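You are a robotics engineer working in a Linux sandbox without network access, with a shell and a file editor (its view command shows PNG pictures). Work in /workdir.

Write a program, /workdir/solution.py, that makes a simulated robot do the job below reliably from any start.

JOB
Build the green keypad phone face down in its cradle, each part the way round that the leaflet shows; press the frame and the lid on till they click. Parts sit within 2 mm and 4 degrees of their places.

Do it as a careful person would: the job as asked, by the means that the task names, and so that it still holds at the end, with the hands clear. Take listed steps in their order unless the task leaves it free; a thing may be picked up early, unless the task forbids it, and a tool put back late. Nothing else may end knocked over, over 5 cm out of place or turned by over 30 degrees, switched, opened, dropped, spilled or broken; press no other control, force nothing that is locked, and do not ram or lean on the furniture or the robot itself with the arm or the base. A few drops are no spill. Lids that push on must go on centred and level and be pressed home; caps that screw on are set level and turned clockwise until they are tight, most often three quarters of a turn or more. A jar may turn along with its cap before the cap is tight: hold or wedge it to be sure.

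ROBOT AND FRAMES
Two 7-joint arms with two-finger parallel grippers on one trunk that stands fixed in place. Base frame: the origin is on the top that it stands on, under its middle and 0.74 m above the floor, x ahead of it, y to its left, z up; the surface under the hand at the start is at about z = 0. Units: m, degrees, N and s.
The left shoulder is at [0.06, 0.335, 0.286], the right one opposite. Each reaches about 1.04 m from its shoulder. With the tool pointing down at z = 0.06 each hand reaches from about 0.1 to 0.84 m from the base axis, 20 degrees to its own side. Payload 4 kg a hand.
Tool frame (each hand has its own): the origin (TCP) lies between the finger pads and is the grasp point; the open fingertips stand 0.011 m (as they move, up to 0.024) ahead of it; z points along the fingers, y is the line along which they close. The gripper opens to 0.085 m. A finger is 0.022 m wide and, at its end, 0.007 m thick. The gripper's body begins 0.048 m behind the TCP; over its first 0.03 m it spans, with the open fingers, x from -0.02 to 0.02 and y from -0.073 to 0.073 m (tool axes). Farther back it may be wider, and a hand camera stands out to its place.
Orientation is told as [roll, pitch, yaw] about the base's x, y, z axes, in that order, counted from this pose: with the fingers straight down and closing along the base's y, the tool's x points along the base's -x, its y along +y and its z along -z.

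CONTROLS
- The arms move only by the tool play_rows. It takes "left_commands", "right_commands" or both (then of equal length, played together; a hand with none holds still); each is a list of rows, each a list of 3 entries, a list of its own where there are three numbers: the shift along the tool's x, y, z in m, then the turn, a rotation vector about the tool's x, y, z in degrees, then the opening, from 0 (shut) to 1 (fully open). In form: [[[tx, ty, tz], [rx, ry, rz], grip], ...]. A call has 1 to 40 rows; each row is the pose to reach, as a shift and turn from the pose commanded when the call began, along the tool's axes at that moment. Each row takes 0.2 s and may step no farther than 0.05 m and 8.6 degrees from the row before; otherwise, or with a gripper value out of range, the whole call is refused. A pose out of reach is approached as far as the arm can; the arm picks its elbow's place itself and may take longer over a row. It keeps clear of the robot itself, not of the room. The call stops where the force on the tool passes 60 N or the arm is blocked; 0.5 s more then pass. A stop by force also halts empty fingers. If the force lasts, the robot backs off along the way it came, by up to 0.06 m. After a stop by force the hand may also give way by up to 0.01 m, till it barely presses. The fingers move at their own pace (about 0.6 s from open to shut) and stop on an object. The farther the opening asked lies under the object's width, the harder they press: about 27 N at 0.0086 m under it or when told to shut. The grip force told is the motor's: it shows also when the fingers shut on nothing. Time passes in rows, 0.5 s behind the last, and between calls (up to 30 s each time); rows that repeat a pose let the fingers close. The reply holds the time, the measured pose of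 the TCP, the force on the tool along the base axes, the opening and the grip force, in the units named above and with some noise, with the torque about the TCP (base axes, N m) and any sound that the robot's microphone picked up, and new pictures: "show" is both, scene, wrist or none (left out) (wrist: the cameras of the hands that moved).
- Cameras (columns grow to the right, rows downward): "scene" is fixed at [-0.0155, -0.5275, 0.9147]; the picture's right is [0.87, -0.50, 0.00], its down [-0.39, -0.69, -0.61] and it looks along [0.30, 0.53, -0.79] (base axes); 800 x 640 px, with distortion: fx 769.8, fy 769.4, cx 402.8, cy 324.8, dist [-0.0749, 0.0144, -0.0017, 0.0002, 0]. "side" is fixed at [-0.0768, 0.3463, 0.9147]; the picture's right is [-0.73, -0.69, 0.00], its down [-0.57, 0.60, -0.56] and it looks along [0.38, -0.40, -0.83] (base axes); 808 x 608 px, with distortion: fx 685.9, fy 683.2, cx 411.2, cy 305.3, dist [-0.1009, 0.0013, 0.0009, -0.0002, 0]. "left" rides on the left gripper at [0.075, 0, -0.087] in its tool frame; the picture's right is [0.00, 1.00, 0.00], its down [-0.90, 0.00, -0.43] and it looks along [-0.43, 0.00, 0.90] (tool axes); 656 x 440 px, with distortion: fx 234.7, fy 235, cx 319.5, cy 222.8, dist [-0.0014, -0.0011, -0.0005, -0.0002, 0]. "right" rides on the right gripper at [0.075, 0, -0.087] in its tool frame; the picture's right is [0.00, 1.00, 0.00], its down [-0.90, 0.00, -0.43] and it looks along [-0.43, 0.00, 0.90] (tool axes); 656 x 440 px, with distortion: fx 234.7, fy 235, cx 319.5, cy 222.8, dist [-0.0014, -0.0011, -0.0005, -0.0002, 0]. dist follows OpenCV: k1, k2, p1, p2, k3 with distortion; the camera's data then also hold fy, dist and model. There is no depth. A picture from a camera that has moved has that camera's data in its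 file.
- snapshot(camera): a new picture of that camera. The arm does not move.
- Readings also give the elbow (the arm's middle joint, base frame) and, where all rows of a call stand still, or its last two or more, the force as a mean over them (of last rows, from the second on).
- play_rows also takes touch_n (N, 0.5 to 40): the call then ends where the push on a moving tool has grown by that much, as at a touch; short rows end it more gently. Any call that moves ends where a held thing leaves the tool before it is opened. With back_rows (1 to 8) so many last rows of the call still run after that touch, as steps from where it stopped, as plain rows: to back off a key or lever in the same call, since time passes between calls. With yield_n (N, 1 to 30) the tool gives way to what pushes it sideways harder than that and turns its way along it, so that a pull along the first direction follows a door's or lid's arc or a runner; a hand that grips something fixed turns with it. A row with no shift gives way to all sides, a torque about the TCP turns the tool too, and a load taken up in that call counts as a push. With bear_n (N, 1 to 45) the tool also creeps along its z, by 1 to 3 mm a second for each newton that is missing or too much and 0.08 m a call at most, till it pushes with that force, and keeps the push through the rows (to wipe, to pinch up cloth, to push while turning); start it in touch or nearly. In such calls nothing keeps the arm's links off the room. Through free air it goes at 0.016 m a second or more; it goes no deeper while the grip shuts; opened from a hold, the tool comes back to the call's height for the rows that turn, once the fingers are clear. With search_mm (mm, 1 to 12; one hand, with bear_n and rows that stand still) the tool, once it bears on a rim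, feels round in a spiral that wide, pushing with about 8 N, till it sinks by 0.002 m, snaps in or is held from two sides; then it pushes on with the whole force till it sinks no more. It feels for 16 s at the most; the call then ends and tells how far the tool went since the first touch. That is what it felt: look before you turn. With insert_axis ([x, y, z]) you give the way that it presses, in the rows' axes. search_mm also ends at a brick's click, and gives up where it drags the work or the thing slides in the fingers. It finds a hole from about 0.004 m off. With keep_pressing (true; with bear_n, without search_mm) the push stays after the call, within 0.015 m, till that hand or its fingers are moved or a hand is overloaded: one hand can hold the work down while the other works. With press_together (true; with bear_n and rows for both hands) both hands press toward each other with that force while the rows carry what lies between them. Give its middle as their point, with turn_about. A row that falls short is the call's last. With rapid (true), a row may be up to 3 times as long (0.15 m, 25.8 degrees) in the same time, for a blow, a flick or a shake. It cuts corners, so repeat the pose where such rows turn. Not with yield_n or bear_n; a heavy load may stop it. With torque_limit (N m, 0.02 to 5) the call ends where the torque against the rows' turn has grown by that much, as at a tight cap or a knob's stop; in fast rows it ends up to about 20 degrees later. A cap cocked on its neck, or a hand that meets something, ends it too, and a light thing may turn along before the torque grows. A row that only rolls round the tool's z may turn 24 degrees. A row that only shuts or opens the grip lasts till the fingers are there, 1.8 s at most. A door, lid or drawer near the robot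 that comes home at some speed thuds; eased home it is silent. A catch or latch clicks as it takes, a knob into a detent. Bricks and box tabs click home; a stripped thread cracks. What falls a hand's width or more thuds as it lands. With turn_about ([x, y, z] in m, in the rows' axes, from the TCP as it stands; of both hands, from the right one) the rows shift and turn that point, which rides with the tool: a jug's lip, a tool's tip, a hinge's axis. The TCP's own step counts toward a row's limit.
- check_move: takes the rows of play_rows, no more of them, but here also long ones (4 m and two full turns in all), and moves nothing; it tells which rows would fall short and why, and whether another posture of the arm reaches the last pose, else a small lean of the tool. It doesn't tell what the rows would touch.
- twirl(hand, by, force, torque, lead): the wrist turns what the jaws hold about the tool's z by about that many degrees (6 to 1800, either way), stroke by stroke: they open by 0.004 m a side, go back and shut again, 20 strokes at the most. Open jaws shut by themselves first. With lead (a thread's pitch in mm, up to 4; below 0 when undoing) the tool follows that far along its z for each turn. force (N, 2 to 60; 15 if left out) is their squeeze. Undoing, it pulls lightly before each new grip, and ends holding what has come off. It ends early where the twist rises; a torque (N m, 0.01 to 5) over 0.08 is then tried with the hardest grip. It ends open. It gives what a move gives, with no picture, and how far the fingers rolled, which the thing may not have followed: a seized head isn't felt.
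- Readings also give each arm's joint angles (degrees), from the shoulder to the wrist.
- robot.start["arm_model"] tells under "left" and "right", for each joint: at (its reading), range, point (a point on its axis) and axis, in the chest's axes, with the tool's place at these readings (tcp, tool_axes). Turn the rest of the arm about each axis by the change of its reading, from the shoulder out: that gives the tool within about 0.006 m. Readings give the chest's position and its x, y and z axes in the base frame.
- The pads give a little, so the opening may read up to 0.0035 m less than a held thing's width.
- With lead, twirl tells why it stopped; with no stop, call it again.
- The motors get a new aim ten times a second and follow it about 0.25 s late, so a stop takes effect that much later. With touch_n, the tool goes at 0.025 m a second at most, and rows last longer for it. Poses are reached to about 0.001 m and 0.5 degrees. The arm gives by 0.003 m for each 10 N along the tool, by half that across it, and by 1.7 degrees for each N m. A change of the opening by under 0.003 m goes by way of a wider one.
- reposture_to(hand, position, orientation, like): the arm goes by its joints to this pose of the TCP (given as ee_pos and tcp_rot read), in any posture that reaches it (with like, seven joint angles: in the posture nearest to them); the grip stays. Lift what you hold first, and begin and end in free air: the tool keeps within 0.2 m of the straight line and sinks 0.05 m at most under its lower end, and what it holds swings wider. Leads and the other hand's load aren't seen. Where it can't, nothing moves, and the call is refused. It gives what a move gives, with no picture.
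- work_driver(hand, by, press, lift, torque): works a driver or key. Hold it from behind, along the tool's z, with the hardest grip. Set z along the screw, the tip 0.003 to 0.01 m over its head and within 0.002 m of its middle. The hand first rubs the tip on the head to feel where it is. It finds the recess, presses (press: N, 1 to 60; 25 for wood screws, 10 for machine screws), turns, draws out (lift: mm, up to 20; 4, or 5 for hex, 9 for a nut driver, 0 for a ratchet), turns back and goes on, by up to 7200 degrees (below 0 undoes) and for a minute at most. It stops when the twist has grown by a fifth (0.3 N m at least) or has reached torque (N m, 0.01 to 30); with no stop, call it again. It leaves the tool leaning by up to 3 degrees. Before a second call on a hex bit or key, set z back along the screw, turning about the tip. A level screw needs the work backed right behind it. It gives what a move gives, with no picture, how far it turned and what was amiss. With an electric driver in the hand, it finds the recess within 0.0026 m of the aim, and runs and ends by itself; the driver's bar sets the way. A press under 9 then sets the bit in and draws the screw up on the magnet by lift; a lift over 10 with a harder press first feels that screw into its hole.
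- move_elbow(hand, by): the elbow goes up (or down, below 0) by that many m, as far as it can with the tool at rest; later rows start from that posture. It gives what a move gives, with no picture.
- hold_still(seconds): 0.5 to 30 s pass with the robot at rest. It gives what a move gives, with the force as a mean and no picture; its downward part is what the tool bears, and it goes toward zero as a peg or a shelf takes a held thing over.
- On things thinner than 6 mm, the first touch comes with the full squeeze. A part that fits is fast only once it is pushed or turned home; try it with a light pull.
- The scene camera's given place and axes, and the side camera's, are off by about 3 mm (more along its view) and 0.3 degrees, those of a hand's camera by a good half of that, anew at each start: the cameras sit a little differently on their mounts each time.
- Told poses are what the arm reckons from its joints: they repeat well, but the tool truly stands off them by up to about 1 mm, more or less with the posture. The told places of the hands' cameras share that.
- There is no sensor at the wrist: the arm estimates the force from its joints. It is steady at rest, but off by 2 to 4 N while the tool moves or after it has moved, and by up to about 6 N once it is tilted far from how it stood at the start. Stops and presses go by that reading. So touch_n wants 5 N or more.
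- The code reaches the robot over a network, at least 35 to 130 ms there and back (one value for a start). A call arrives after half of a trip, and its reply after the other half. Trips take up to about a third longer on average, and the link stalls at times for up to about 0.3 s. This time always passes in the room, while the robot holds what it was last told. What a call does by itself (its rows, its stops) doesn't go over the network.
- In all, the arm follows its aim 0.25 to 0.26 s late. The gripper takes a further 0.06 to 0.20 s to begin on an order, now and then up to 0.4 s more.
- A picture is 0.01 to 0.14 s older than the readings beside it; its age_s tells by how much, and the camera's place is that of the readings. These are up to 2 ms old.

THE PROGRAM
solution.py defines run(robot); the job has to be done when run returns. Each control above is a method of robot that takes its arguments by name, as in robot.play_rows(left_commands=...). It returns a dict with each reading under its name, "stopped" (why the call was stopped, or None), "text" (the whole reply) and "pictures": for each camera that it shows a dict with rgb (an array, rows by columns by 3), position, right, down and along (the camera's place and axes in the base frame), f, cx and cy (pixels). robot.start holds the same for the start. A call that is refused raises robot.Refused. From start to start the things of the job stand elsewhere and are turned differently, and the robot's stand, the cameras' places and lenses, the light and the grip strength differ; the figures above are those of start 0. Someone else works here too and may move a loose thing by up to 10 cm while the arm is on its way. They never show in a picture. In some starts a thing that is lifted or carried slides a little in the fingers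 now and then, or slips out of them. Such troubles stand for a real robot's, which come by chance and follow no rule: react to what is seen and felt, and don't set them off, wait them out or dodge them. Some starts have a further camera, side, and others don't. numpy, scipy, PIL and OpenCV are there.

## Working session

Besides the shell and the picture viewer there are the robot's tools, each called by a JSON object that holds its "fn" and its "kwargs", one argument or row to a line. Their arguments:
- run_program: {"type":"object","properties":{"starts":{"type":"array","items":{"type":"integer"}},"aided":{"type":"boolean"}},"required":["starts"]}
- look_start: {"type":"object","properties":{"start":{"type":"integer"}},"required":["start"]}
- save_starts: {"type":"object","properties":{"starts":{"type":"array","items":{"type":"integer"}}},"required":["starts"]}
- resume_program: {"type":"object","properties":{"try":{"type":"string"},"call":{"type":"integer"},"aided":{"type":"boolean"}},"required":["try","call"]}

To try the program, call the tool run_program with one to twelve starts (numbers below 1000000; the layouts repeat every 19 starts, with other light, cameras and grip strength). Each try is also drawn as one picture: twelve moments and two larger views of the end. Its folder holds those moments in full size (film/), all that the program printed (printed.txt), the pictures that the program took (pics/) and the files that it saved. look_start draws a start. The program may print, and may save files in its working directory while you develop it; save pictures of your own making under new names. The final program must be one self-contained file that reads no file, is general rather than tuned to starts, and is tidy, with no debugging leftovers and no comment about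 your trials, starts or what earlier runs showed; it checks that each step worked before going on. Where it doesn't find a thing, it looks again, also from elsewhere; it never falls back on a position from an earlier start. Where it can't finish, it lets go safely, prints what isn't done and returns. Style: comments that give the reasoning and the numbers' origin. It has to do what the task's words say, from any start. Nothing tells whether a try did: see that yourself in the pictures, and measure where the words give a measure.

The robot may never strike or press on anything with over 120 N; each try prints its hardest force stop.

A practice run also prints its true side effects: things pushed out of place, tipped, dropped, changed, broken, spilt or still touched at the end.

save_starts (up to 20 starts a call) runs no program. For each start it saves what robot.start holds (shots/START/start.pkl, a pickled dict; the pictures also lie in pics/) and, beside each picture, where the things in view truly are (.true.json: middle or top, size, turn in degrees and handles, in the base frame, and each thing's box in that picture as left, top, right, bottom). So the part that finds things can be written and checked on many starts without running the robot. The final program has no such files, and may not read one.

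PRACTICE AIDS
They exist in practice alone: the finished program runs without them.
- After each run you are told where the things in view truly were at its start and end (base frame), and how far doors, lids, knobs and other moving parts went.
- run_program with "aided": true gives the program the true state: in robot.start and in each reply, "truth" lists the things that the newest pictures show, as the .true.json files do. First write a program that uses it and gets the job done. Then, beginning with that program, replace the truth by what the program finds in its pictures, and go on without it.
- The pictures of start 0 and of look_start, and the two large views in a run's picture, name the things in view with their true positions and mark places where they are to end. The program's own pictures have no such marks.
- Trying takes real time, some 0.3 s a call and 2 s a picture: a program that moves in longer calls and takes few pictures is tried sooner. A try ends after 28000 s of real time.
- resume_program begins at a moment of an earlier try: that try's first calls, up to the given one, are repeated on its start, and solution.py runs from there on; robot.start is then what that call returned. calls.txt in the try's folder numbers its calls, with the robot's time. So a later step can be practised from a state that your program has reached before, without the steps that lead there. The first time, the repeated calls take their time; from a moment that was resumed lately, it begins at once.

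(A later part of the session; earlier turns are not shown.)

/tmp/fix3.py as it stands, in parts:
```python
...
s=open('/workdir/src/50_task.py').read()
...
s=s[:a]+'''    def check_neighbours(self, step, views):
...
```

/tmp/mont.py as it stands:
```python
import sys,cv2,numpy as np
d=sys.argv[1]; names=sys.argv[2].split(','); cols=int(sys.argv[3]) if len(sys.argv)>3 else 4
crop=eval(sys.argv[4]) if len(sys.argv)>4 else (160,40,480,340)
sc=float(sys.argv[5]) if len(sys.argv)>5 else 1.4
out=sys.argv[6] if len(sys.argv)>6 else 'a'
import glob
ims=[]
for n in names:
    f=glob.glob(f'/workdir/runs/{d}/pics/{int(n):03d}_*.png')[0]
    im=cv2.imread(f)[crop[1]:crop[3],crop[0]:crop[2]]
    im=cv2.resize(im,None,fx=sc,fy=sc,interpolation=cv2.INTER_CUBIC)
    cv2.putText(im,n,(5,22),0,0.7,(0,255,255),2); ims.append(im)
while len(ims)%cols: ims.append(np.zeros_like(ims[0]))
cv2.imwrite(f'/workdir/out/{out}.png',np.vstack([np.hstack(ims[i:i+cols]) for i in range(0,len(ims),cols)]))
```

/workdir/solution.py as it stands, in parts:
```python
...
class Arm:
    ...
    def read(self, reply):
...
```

{"fn": "run_program", "kwargs": {
  "starts": [817,818,819,820,821]
}}

```text
start 817: the program ran to its end; ended at 652 s after 618 calls; force stops 0; side effects: none; picture: runs/056_start817/film.png
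truly, at the start (base frame, m): front shell middle [0.342, 0.24, 0.019], turned -83.0 degrees; rubber keypad middle [0.218, 0.224, 0.017], turned -83.0 degrees; small display middle [0.23, 0.13, 0.017], turned -83.0 degrees; earpiece middle [0.262, -0.206, 0.017], turned -93.0 degrees; logic board middle [0.354, 0.146, 0.017], turned -83.0 degrees; round loudspeaker middle [0.307, -0.208, 0.018], turned -93.0 degrees; square camera middle [0.303, -0.264, 0.018], turned -93.0 degrees; vibration motor middle [0.259, -0.262, 0.018], turned -93.0 degrees; slim battery middle [0.286, -0.145, 0.018], turned -93.0 degrees; middle frame middle [0.179, -0.001, 0.006], turned -51.0 degrees; battery lid middle [0.428, -0.349, 0.009], turned -139.0 degrees; keypad phone leaflet middle [0.611, 0.026, 0.133], turned -90.0 degrees; front parts board middle [0.303, 0.187, 0.008], turned -83.0 degrees; rear parts board middle [0.362, -0.208, 0.008], turned -93.0 degrees
truly, at the end (base frame, m): front shell middle [0.35, -0.02, 0.016], turned -90.0 degrees; rubber keypad middle [0.32, -0.02, 0.015], turned -90.0 degrees; small display middle [0.372, -0.02, 0.015], turned -90.0 degrees; earpiece middle [0.405, -0.02, 0.015], turned -90.0 degrees; logic board middle [0.351, -0.02, 0.019], turned -90.0 degrees; round loudspeaker middle [0.376, -0.012, 0.026], turned -94.0 degrees; square camera middle [0.401, -0.02, 0.027], turned -90.0 degrees; vibration motor middle [0.376, -0.035, 0.026], turned -90.0 degrees; slim battery middle [0.329, -0.02, 0.027], turned -90.0 degrees; middle frame middle [0.35, -0.02, 0.022], turned -90.0 degrees; battery lid middle [0.35, -0.02, 0.028], turned -90.0 degrees; rear parts board middle [0.362, -0.208, 0.008], turned -93.0 degrees; camera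 rest middle [0.3, 0.74, 0.008], turned -90.0 degrees; front parts board middle [0.303, 0.187, 0.008], turned -83.0 degrees; orange phone cover middle [0.35, 0.6, 0.031], turned -90.0 degrees; keypad phone leaflet middle [0.611, 0.026, 0.133], turned -90.0 degrees
Trying again: the part has slipped out of the fingers.
The phone is built; the frame and the lid have clicked.

start 818: the program ran to its end; ended at 631 s after 588 calls; force stops 0; side effects: none; picture: runs/056_start818/film.png
truly, at the start (base frame, m): front shell middle [0.314, 0.35, 0.019], turned -86.0 degrees; rubber keypad middle [0.189, 0.341, 0.017], turned -86.0 degrees; small display middle [0.196, 0.247, 0.017], turned -86.0 degrees; earpiece middle [0.263, -0.125, 0.017], turned -86.0 degrees; logic board middle [0.321, 0.256, 0.017], turned -86.0 degrees; round loudspeaker middle [0.308, -0.122, 0.018], turned -86.0 degrees; square camera middle [0.311, -0.178, 0.018], turned -86.0 degrees; vibration motor middle [0.267, -0.181, 0.018], turned -86.0 degrees; slim battery middle [0.278, -0.062, 0.018], turned -86.0 degrees; middle frame middle [0.413, -0.021, 0.014], turned 82.0 degrees; battery lid middle [0.115, -0.149, 0.004], turned 45.0 degrees; rear parts board middle [0.362, -0.114, 0.008], turned -86.0 degrees; keypad phone leaflet middle [0.614, 0.046, 0.133], turned -88.0 degrees; red scrap tray middle [0.31, 0.545, 0.011], turned -90.0 degrees; front parts board middle [0.273, 0.3, 0.008], turned -86.0 degrees; camera leaflet middle [0.609, 0.7, 0.133], turned -90.0 degrees
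truly, at the end (base frame, m): front shell middle [0.35, 0.08, 0.016], turned -90.0 degrees; rubber keypad middle [0.32, 0.08, 0.015], turned -90.0 degrees; small display middle [0.372, 0.08, 0.015], turned -90.0 degrees; earpiece middle [0.405, 0.08, 0.015], turned -90.0 degrees; logic board middle [0.35, 0.08, 0.019], turned -90.0 degrees; round loudspeaker middle [0.376, 0.088, 0.026], turned -88.0 degrees; square camera middle [0.4, 0.08, 0.027], turned -90.0 degrees; vibration motor middle [0.376, 0.065, 0.026], turned -90.0 degrees; slim battery middle [0.329, 0.08, 0.027], turned -90.0 degrees; middle frame middle [0.35, 0.08, 0.022], turned -90.0 degrees; battery lid middle [0.35, 0.08, 0.028], turned -90.0 degrees; black rubber pad middle [0.14, -0.615, 0.018], turned -90.0 degrees; pink phone body middle [0.24, -0.615, 0.019], turned -90.0 degrees; phone parts board middle [0.24, -0.615, 0.008], turned -90.0 degrees; rear parts board middle [0.362, -0.114, 0.008], turned -86.0 degrees; front parts board middle [0.273, 0.3, 0.008], turned -86.0 degrees
Trying again: the part has slipped out of the fingers.
The phone is built; the frame and the lid have clicked.

start 819: the program ran to its end; ended at 695 s after 643 calls; force stops 0; side effects: none; picture: runs/056_start819/film.png
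truly, at the start (base frame, m): front shell middle [0.328, 0.336, 0.019], turned -69.0 degrees; rubber keypad middle [0.212, 0.291, 0.017], turned -69.0 degrees; small display middle [0.246, 0.203, 0.017], turned -69.0 degrees; earpiece middle [0.235, -0.17, 0.017], turned -71.0 degrees; logic board middle [0.362, 0.249, 0.017], turned -69.0 degrees; round loudspeaker middle [0.277, -0.156, 0.018], turned -71.0 degrees; square camera middle [0.295, -0.209, 0.018], turned -71.0 degrees; vibration motor middle [0.253, -0.223, 0.018], turned -71.0 degrees; slim battery middle [0.234, -0.105, 0.018], turned -71.0 degrees; middle frame middle [0.173, 0.051, 0.006], turned -94.0 degrees; battery lid middle [0.294, -0.302, 0.009], turned 164.0 degrees; keypad phone leaflet middle [0.618, 0.204, 0.133], turned -91.0 degrees; front parts board middle [0.303, 0.276, 0.008], turned -69.0 degrees; rear parts board middle [0.328, -0.135, 0.008], turned -71.0 degrees
truly, at the end (base frame, m): front shell middle [0.35, 0.08, 0.016], turned -90.0 degrees; rubber keypad middle [0.32, 0.081, 0.015], turned -90.0 degrees; small display middle [0.371, 0.08, 0.015], turned -90.0 degrees; earpiece middle [0.405, 0.081, 0.015], turned -91.0 degrees; logic board middle [0.35, 0.08, 0.019], turned -90.0 degrees; round loudspeaker middle [0.376, 0.088, 0.026], turned -71.0 degrees; square camera middle [0.4, 0.08, 0.027], turned -90.0 degrees; vibration motor middle [0.376, 0.065, 0.026], turned -91.0 degrees; slim battery middle [0.328, 0.081, 0.027], turned -91.0 degrees; middle frame middle [0.35, 0.08, 0.022], turned -90.0 degrees; battery lid middle [0.35, 0.08, 0.028], turned -90.0 degrees; black rubber pad middle [0.14, -0.615, 0.018], turned -90.0 degrees; pink phone body middle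 [0.24, -0.615, 0.019], turned -90.0 degrees; phone parts board middle [0.24, -0.615, 0.008], turned -90.0 degrees; front parts board middle [0.303, 0.276, 0.008], turned -69.0 degrees; rear parts board middle [0.328, -0.135, 0.008], turned -71.0 degrees
Trying again: the part has slipped out of the fingers.
The phone is built; the frame and the lid have clicked.

start 820: the program ran to its end; ended at 688 s after 619 calls; force stops 0; side effects: none; picture: runs/056_start820/film.png
truly, at the start (base frame, m): front shell middle [0.331, 0.298, 0.019], turned -80.0 degrees; rubber keypad middle [0.208, 0.276, 0.017], turned -80.0 degrees; small display middle [0.224, 0.184, 0.017], turned -80.0 degrees; earpiece middle [0.225, -0.113, 0.017], turned -94.0 degrees; logic board middle [0.347, 0.205, 0.017], turned -80.0 degrees; round loudspeaker middle [0.27, -0.116, 0.018], turned -94.0 degrees; square camera middle [0.266, -0.172, 0.018], turned -94.0 degrees; vibration motor middle [0.222, -0.169, 0.018], turned -94.0 degrees; slim battery middle [0.249, -0.053, 0.018], turned -94.0 degrees; middle frame middle [0.407, -0.06, 0.014], turned -64.0 degrees; battery lid middle [0.355, -0.217, 0.012], turned 56.0 degrees; rear parts board middle [0.325, -0.116, 0.008], turned -94.0 degrees; keypad phone leaflet middle [0.617, 0.096, 0.133], turned -87.0 degrees; front parts board middle [0.295, 0.244, 0.008], turned -80.0 degrees; red scrap tray middle [0.31, 0.545, 0.011], turned -90.0 degrees; camera leaflet middle [0.609, 0.7, 0.133], turned -90.0 degrees
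truly, at the end (base frame, m): front shell middle [0.35, 0.08, 0.016], turned -90.0 degrees; rubber keypad middle [0.32, 0.079, 0.015], turned -90.0 degrees; small display middle [0.372, 0.079, 0.015], turned -91.0 degrees; earpiece middle [0.405, 0.08, 0.015], turned -90.0 degrees; logic board middle [0.351, 0.079, 0.019], turned -90.0 degrees; round loudspeaker middle [0.376, 0.088, 0.026], turned -93.0 degrees; square camera middle [0.4, 0.079, 0.027], turned -91.0 degrees; vibration motor middle [0.377, 0.065, 0.026], turned -90.0 degrees; slim battery middle [0.329, 0.079, 0.027], turned -91.0 degrees; middle frame middle [0.35, 0.08, 0.022], turned -90.0 degrees; battery lid middle [0.35, 0.08, 0.028], turned -90.0 degrees; black rubber pad middle [0.14, -0.615, 0.018], turned -90.0 degrees; front parts board middle [0.295, 0.244, 0.008], turned -80.0 degrees; pink phone body middle [0.24, -0.615, 0.019], turned -90.0 degrees; phone parts board middle [0.24, -0.615, 0.008], turned -90.0 degrees; rear parts board middle [0.325, -0.116, 0.008], turned -94.0 degrees
The phone is built; the frame and the lid have clicked.

start 821: the program ran to its end; ended at 624 s after 595 calls; force stops 0; side effects: none; picture: runs/056_start821/film.png
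truly, at the start (base frame, m): front shell middle [0.253, 0.177, 0.019], turned -66.0 degrees; rubber keypad middle [0.139, 0.125, 0.017], turned -66.0 degrees; small display middle [0.178, 0.04, 0.017], turned -66.0 degrees; earpiece middle [0.2, -0.259, 0.017], turned -90.0 degrees; logic board middle [0.292, 0.091, 0.017], turned -66.0 degrees; round loudspeaker middle [0.245, -0.259, 0.018], turned -90.0 degrees; square camera middle [0.245, -0.315, 0.018], turned -90.0 degrees; vibration motor middle [0.2, -0.315, 0.018], turned -90.0 degrees; slim battery middle [0.22, -0.197, 0.018], turned -90.0 degrees; middle frame middle [0.378, -0.213, 0.014], turned -81.0 degrees; battery lid middle [0.054, -0.152, 0.004], turned 167.0 degrees; keypad phone leaflet middle [0.572, -0.108, 0.133], turned -90.0 degrees; rear parts board middle [0.3, -0.255, 0.008], turned -90.0 degrees; front parts board middle [0.232, 0.115, 0.008], turned -66.0 degrees
truly, at the end (base frame, m): front shell middle [0.3, -0.07, 0.016], turned -90.0 degrees; rubber keypad middle [0.27, -0.07, 0.015], turned -90.0 degrees; small display middle [0.322, -0.07, 0.015], turned -90.0 degrees; earpiece middle [0.355, -0.07, 0.015], turned -91.0 degrees; logic board middle [0.301, -0.071, 0.019], turned -90.0 degrees; round loudspeaker middle [0.326, -0.062, 0.026], turned -91.0 degrees; square camera middle [0.351, -0.07, 0.027], turned -90.0 degrees; vibration motor middle [0.326, -0.086, 0.026], turned -90.0 degrees; slim battery middle [0.278, -0.071, 0.027], turned -90.0 degrees; middle frame middle [0.3, -0.07, 0.022], turned -90.0 degrees; battery lid middle [0.3, -0.07, 0.028], turned -90.0 degrees; pink phone body middle [0.19, -0.765, 0.019], turned -90.0 degrees; black rubber pad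 middle [0.09, -0.765, 0.018], turned -90.0 degrees; phone parts board middle [0.19, -0.765, 0.008], turned -90.0 degrees; front parts board middle [0.232, 0.115, 0.008], turned -66.0 degrees; white phone screen middle [0.29, -0.765, 0.016], turned -90.0 degrees
The phone is built; the frame and the lid have clicked.
```

```bash
cd /workdir; python /tmp/mont.py 055_start812 233,235,244,246,271,293,581,582 4 "(140,0,500,400)" 1.2 a 2>/dev/null || python /tmp/mont.py 055_start812 233,235,244,246,271,293,582,636 4 "(140,0,500,400)" 1.2 a
python /tmp/mont.py 055_start815 357,366,368,380,382,387,401,403 4 "(140,0,500,400)" 1.2 b
python /tmp/mont.py 055_start816 384,386,396,398,407,409,417,420 4 "(140,0,500,400)" 1.2 c
python /tmp/mont.py 051_start804 257,307,459,589 4 "(140,0,500,400)" 1.2 d;  python /tmp/mont.py 051_start805 269,322,325,377 4 "(140,0,500,400)" 1.2 e
python -c "
import cv2,numpy as np
r=lambda n:cv2.imread('/workdir/out/%s.png'%n)
cv2.imwrite('/workdir/out/f.png',np.vstack([r('a'),r('d'),r('e')])); cv2.imwrite('/workdir/out/g.png',np.vstack([r('b'),r('c')]))"; md5sum solution.py runs/056_start821/solution.py runs/055_start812/solution.py
```

```text
80908629853533c0f3f8e7dbf0d12cd0  solution.py
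80908629853533c0f3f8e7dbf0d12cd0  runs/056_start821/solution.py
80908629853533c0f3f8e7dbf0d12cd0  runs/055_start812/solution.py
```

View /workdir/out/f.png

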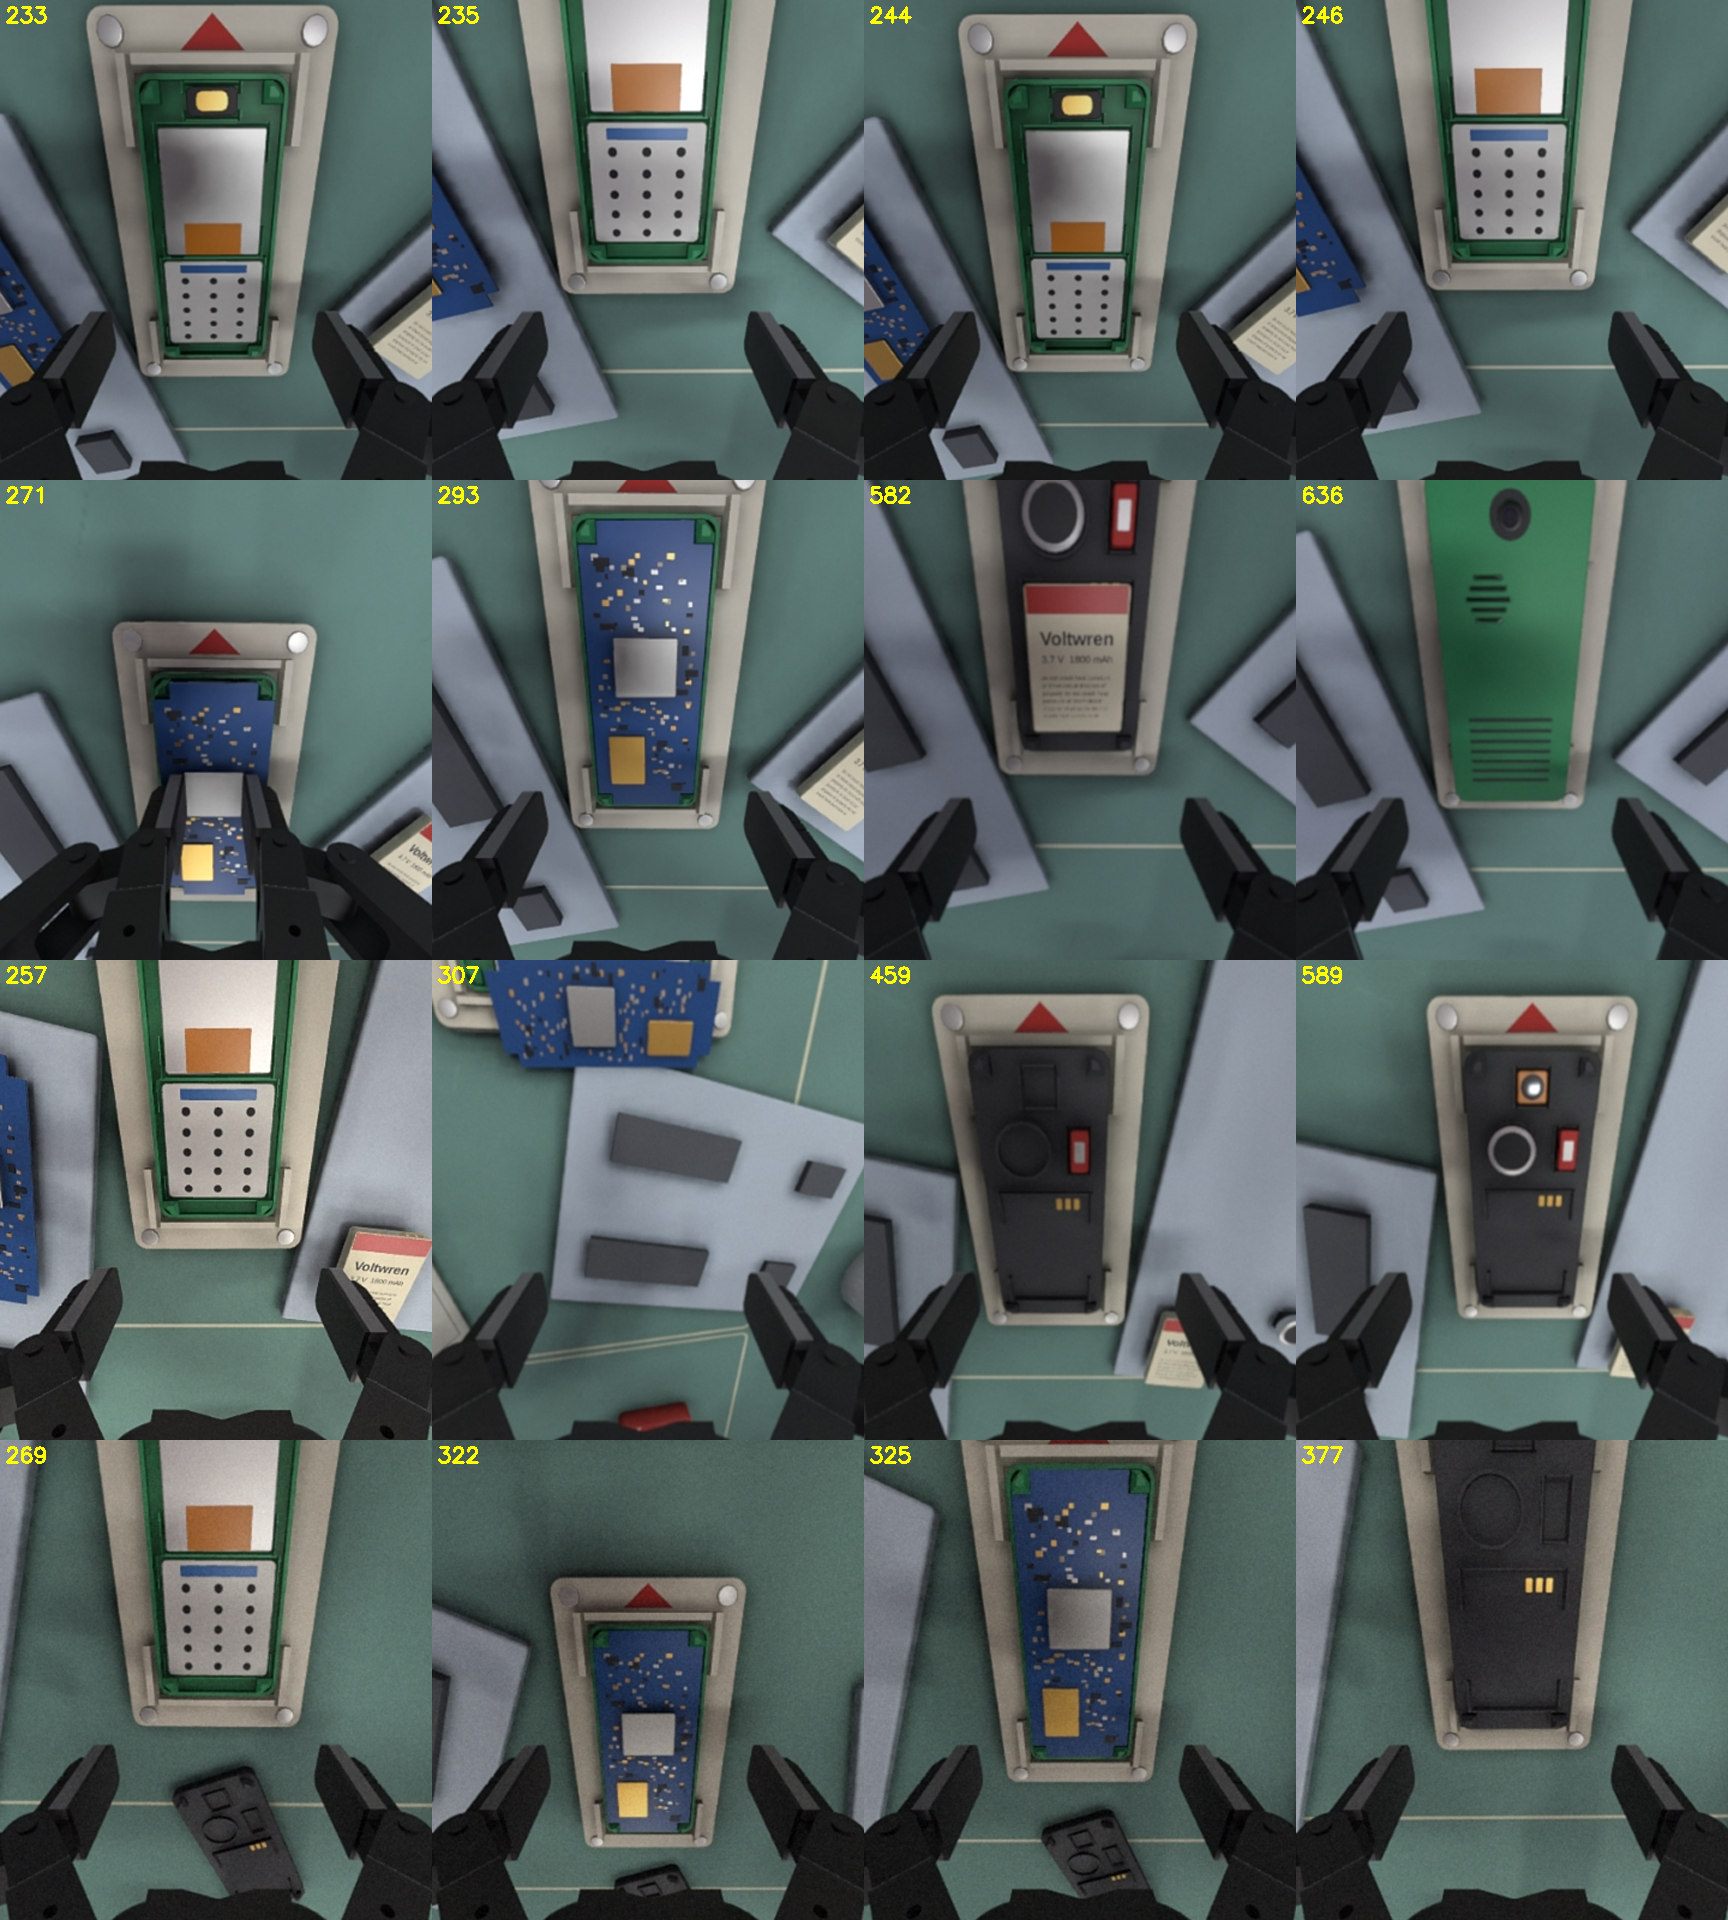

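View /workdir/out/g.png

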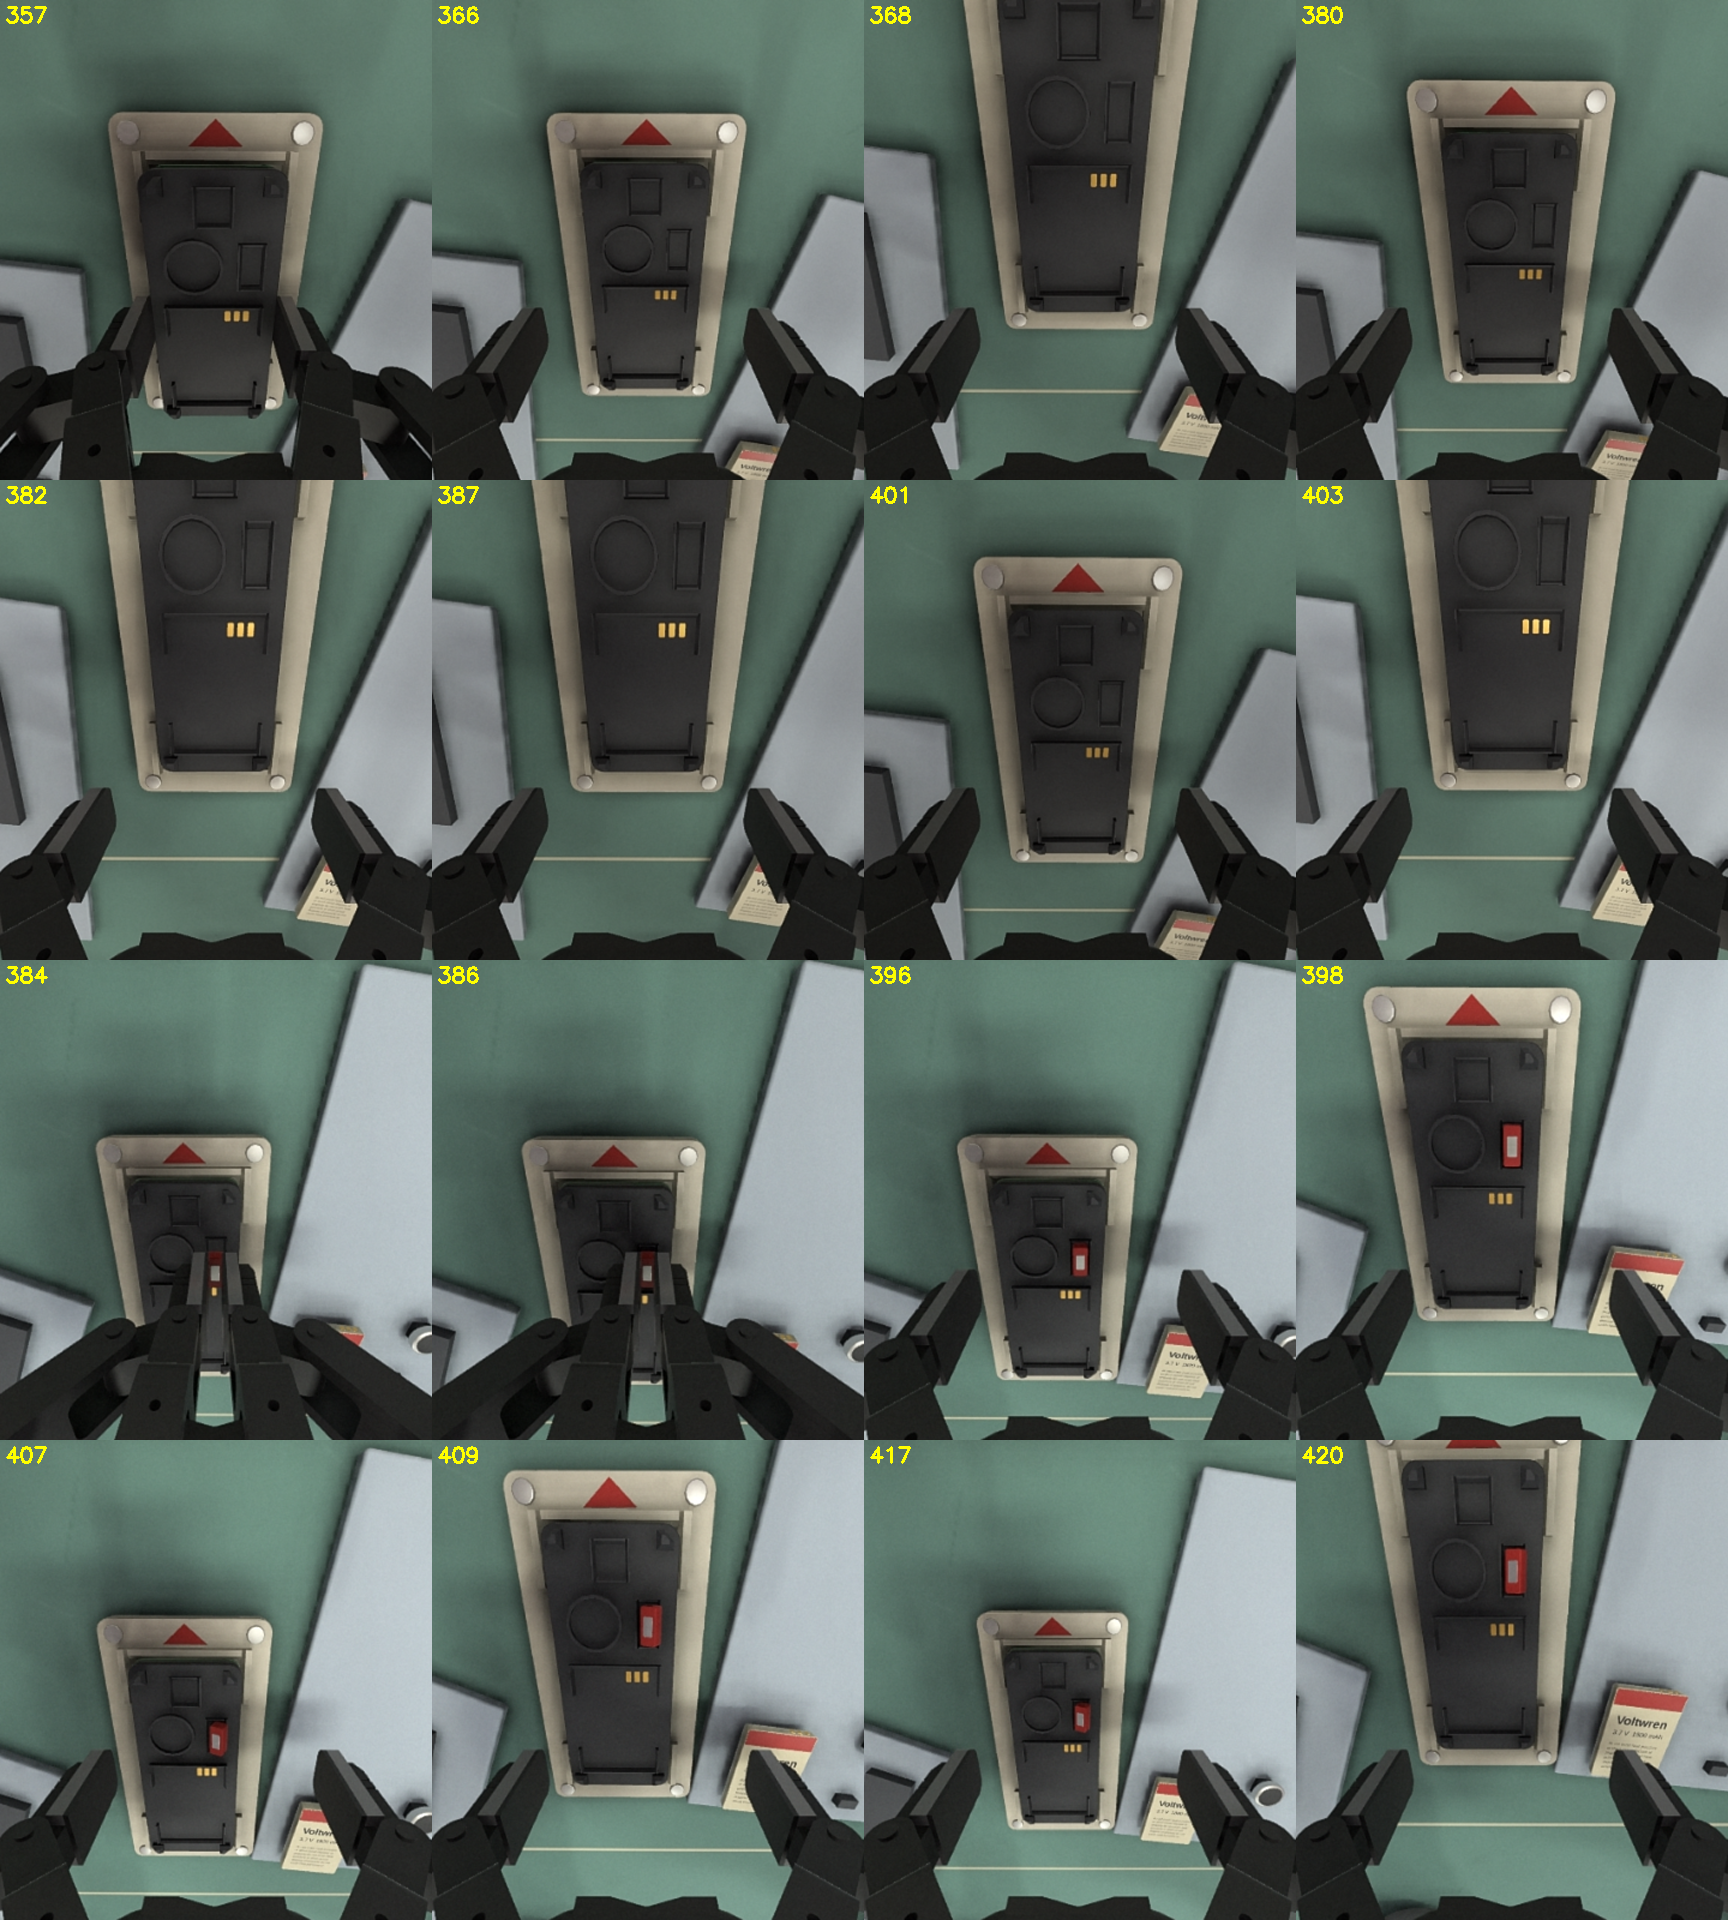

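```bash
cd /workdir; python /tmp/mont.py 051_start804 255,319,323,343,346,348 3 "(100,0,540,400)" 1.2 a; grep -n -i "trial\|start [0-9]\|debug\|open(\|pickle\|truth\|earlier run" solution.py; python -c "import ast;ast.parse(open('solution.py').read());print('ok')"
```

```text
527:        trials = offset + corners(*[np.arange(-10, 11) * step] * 3)
528:        pixels = view.project(apply(view.tool, points + trials[:, None]))
530:        offset = trials[(np.sign(contrast) * np.sqrt(abs(contrast))).mean(axis=1).argmax()]
ok
```

View /workdir/out/a.png

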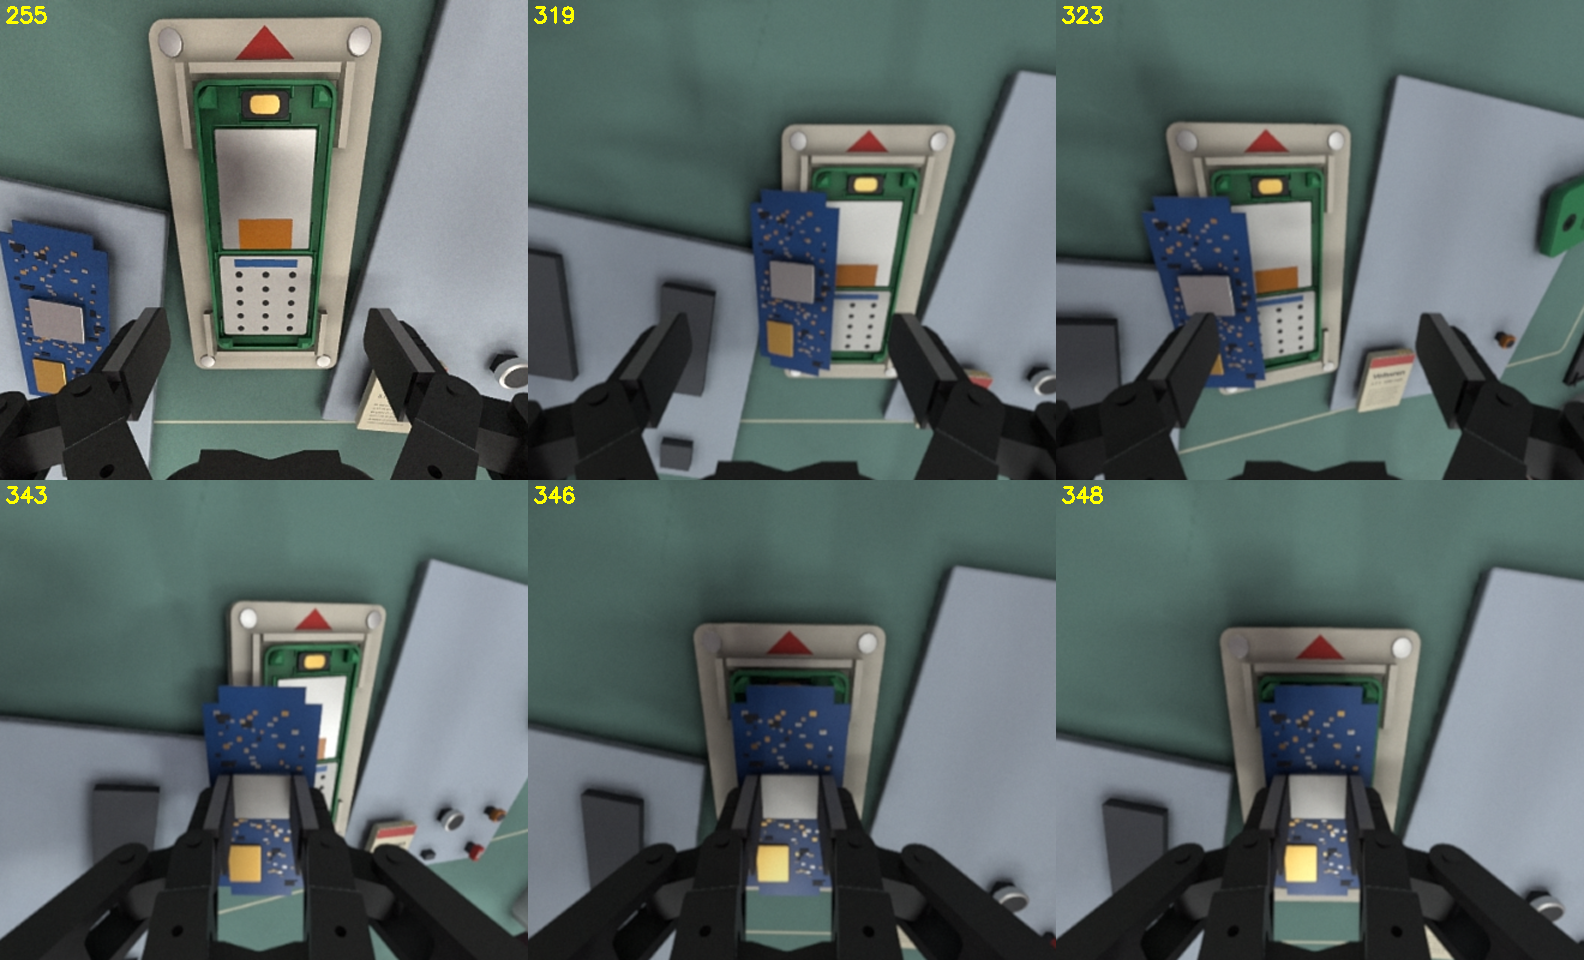

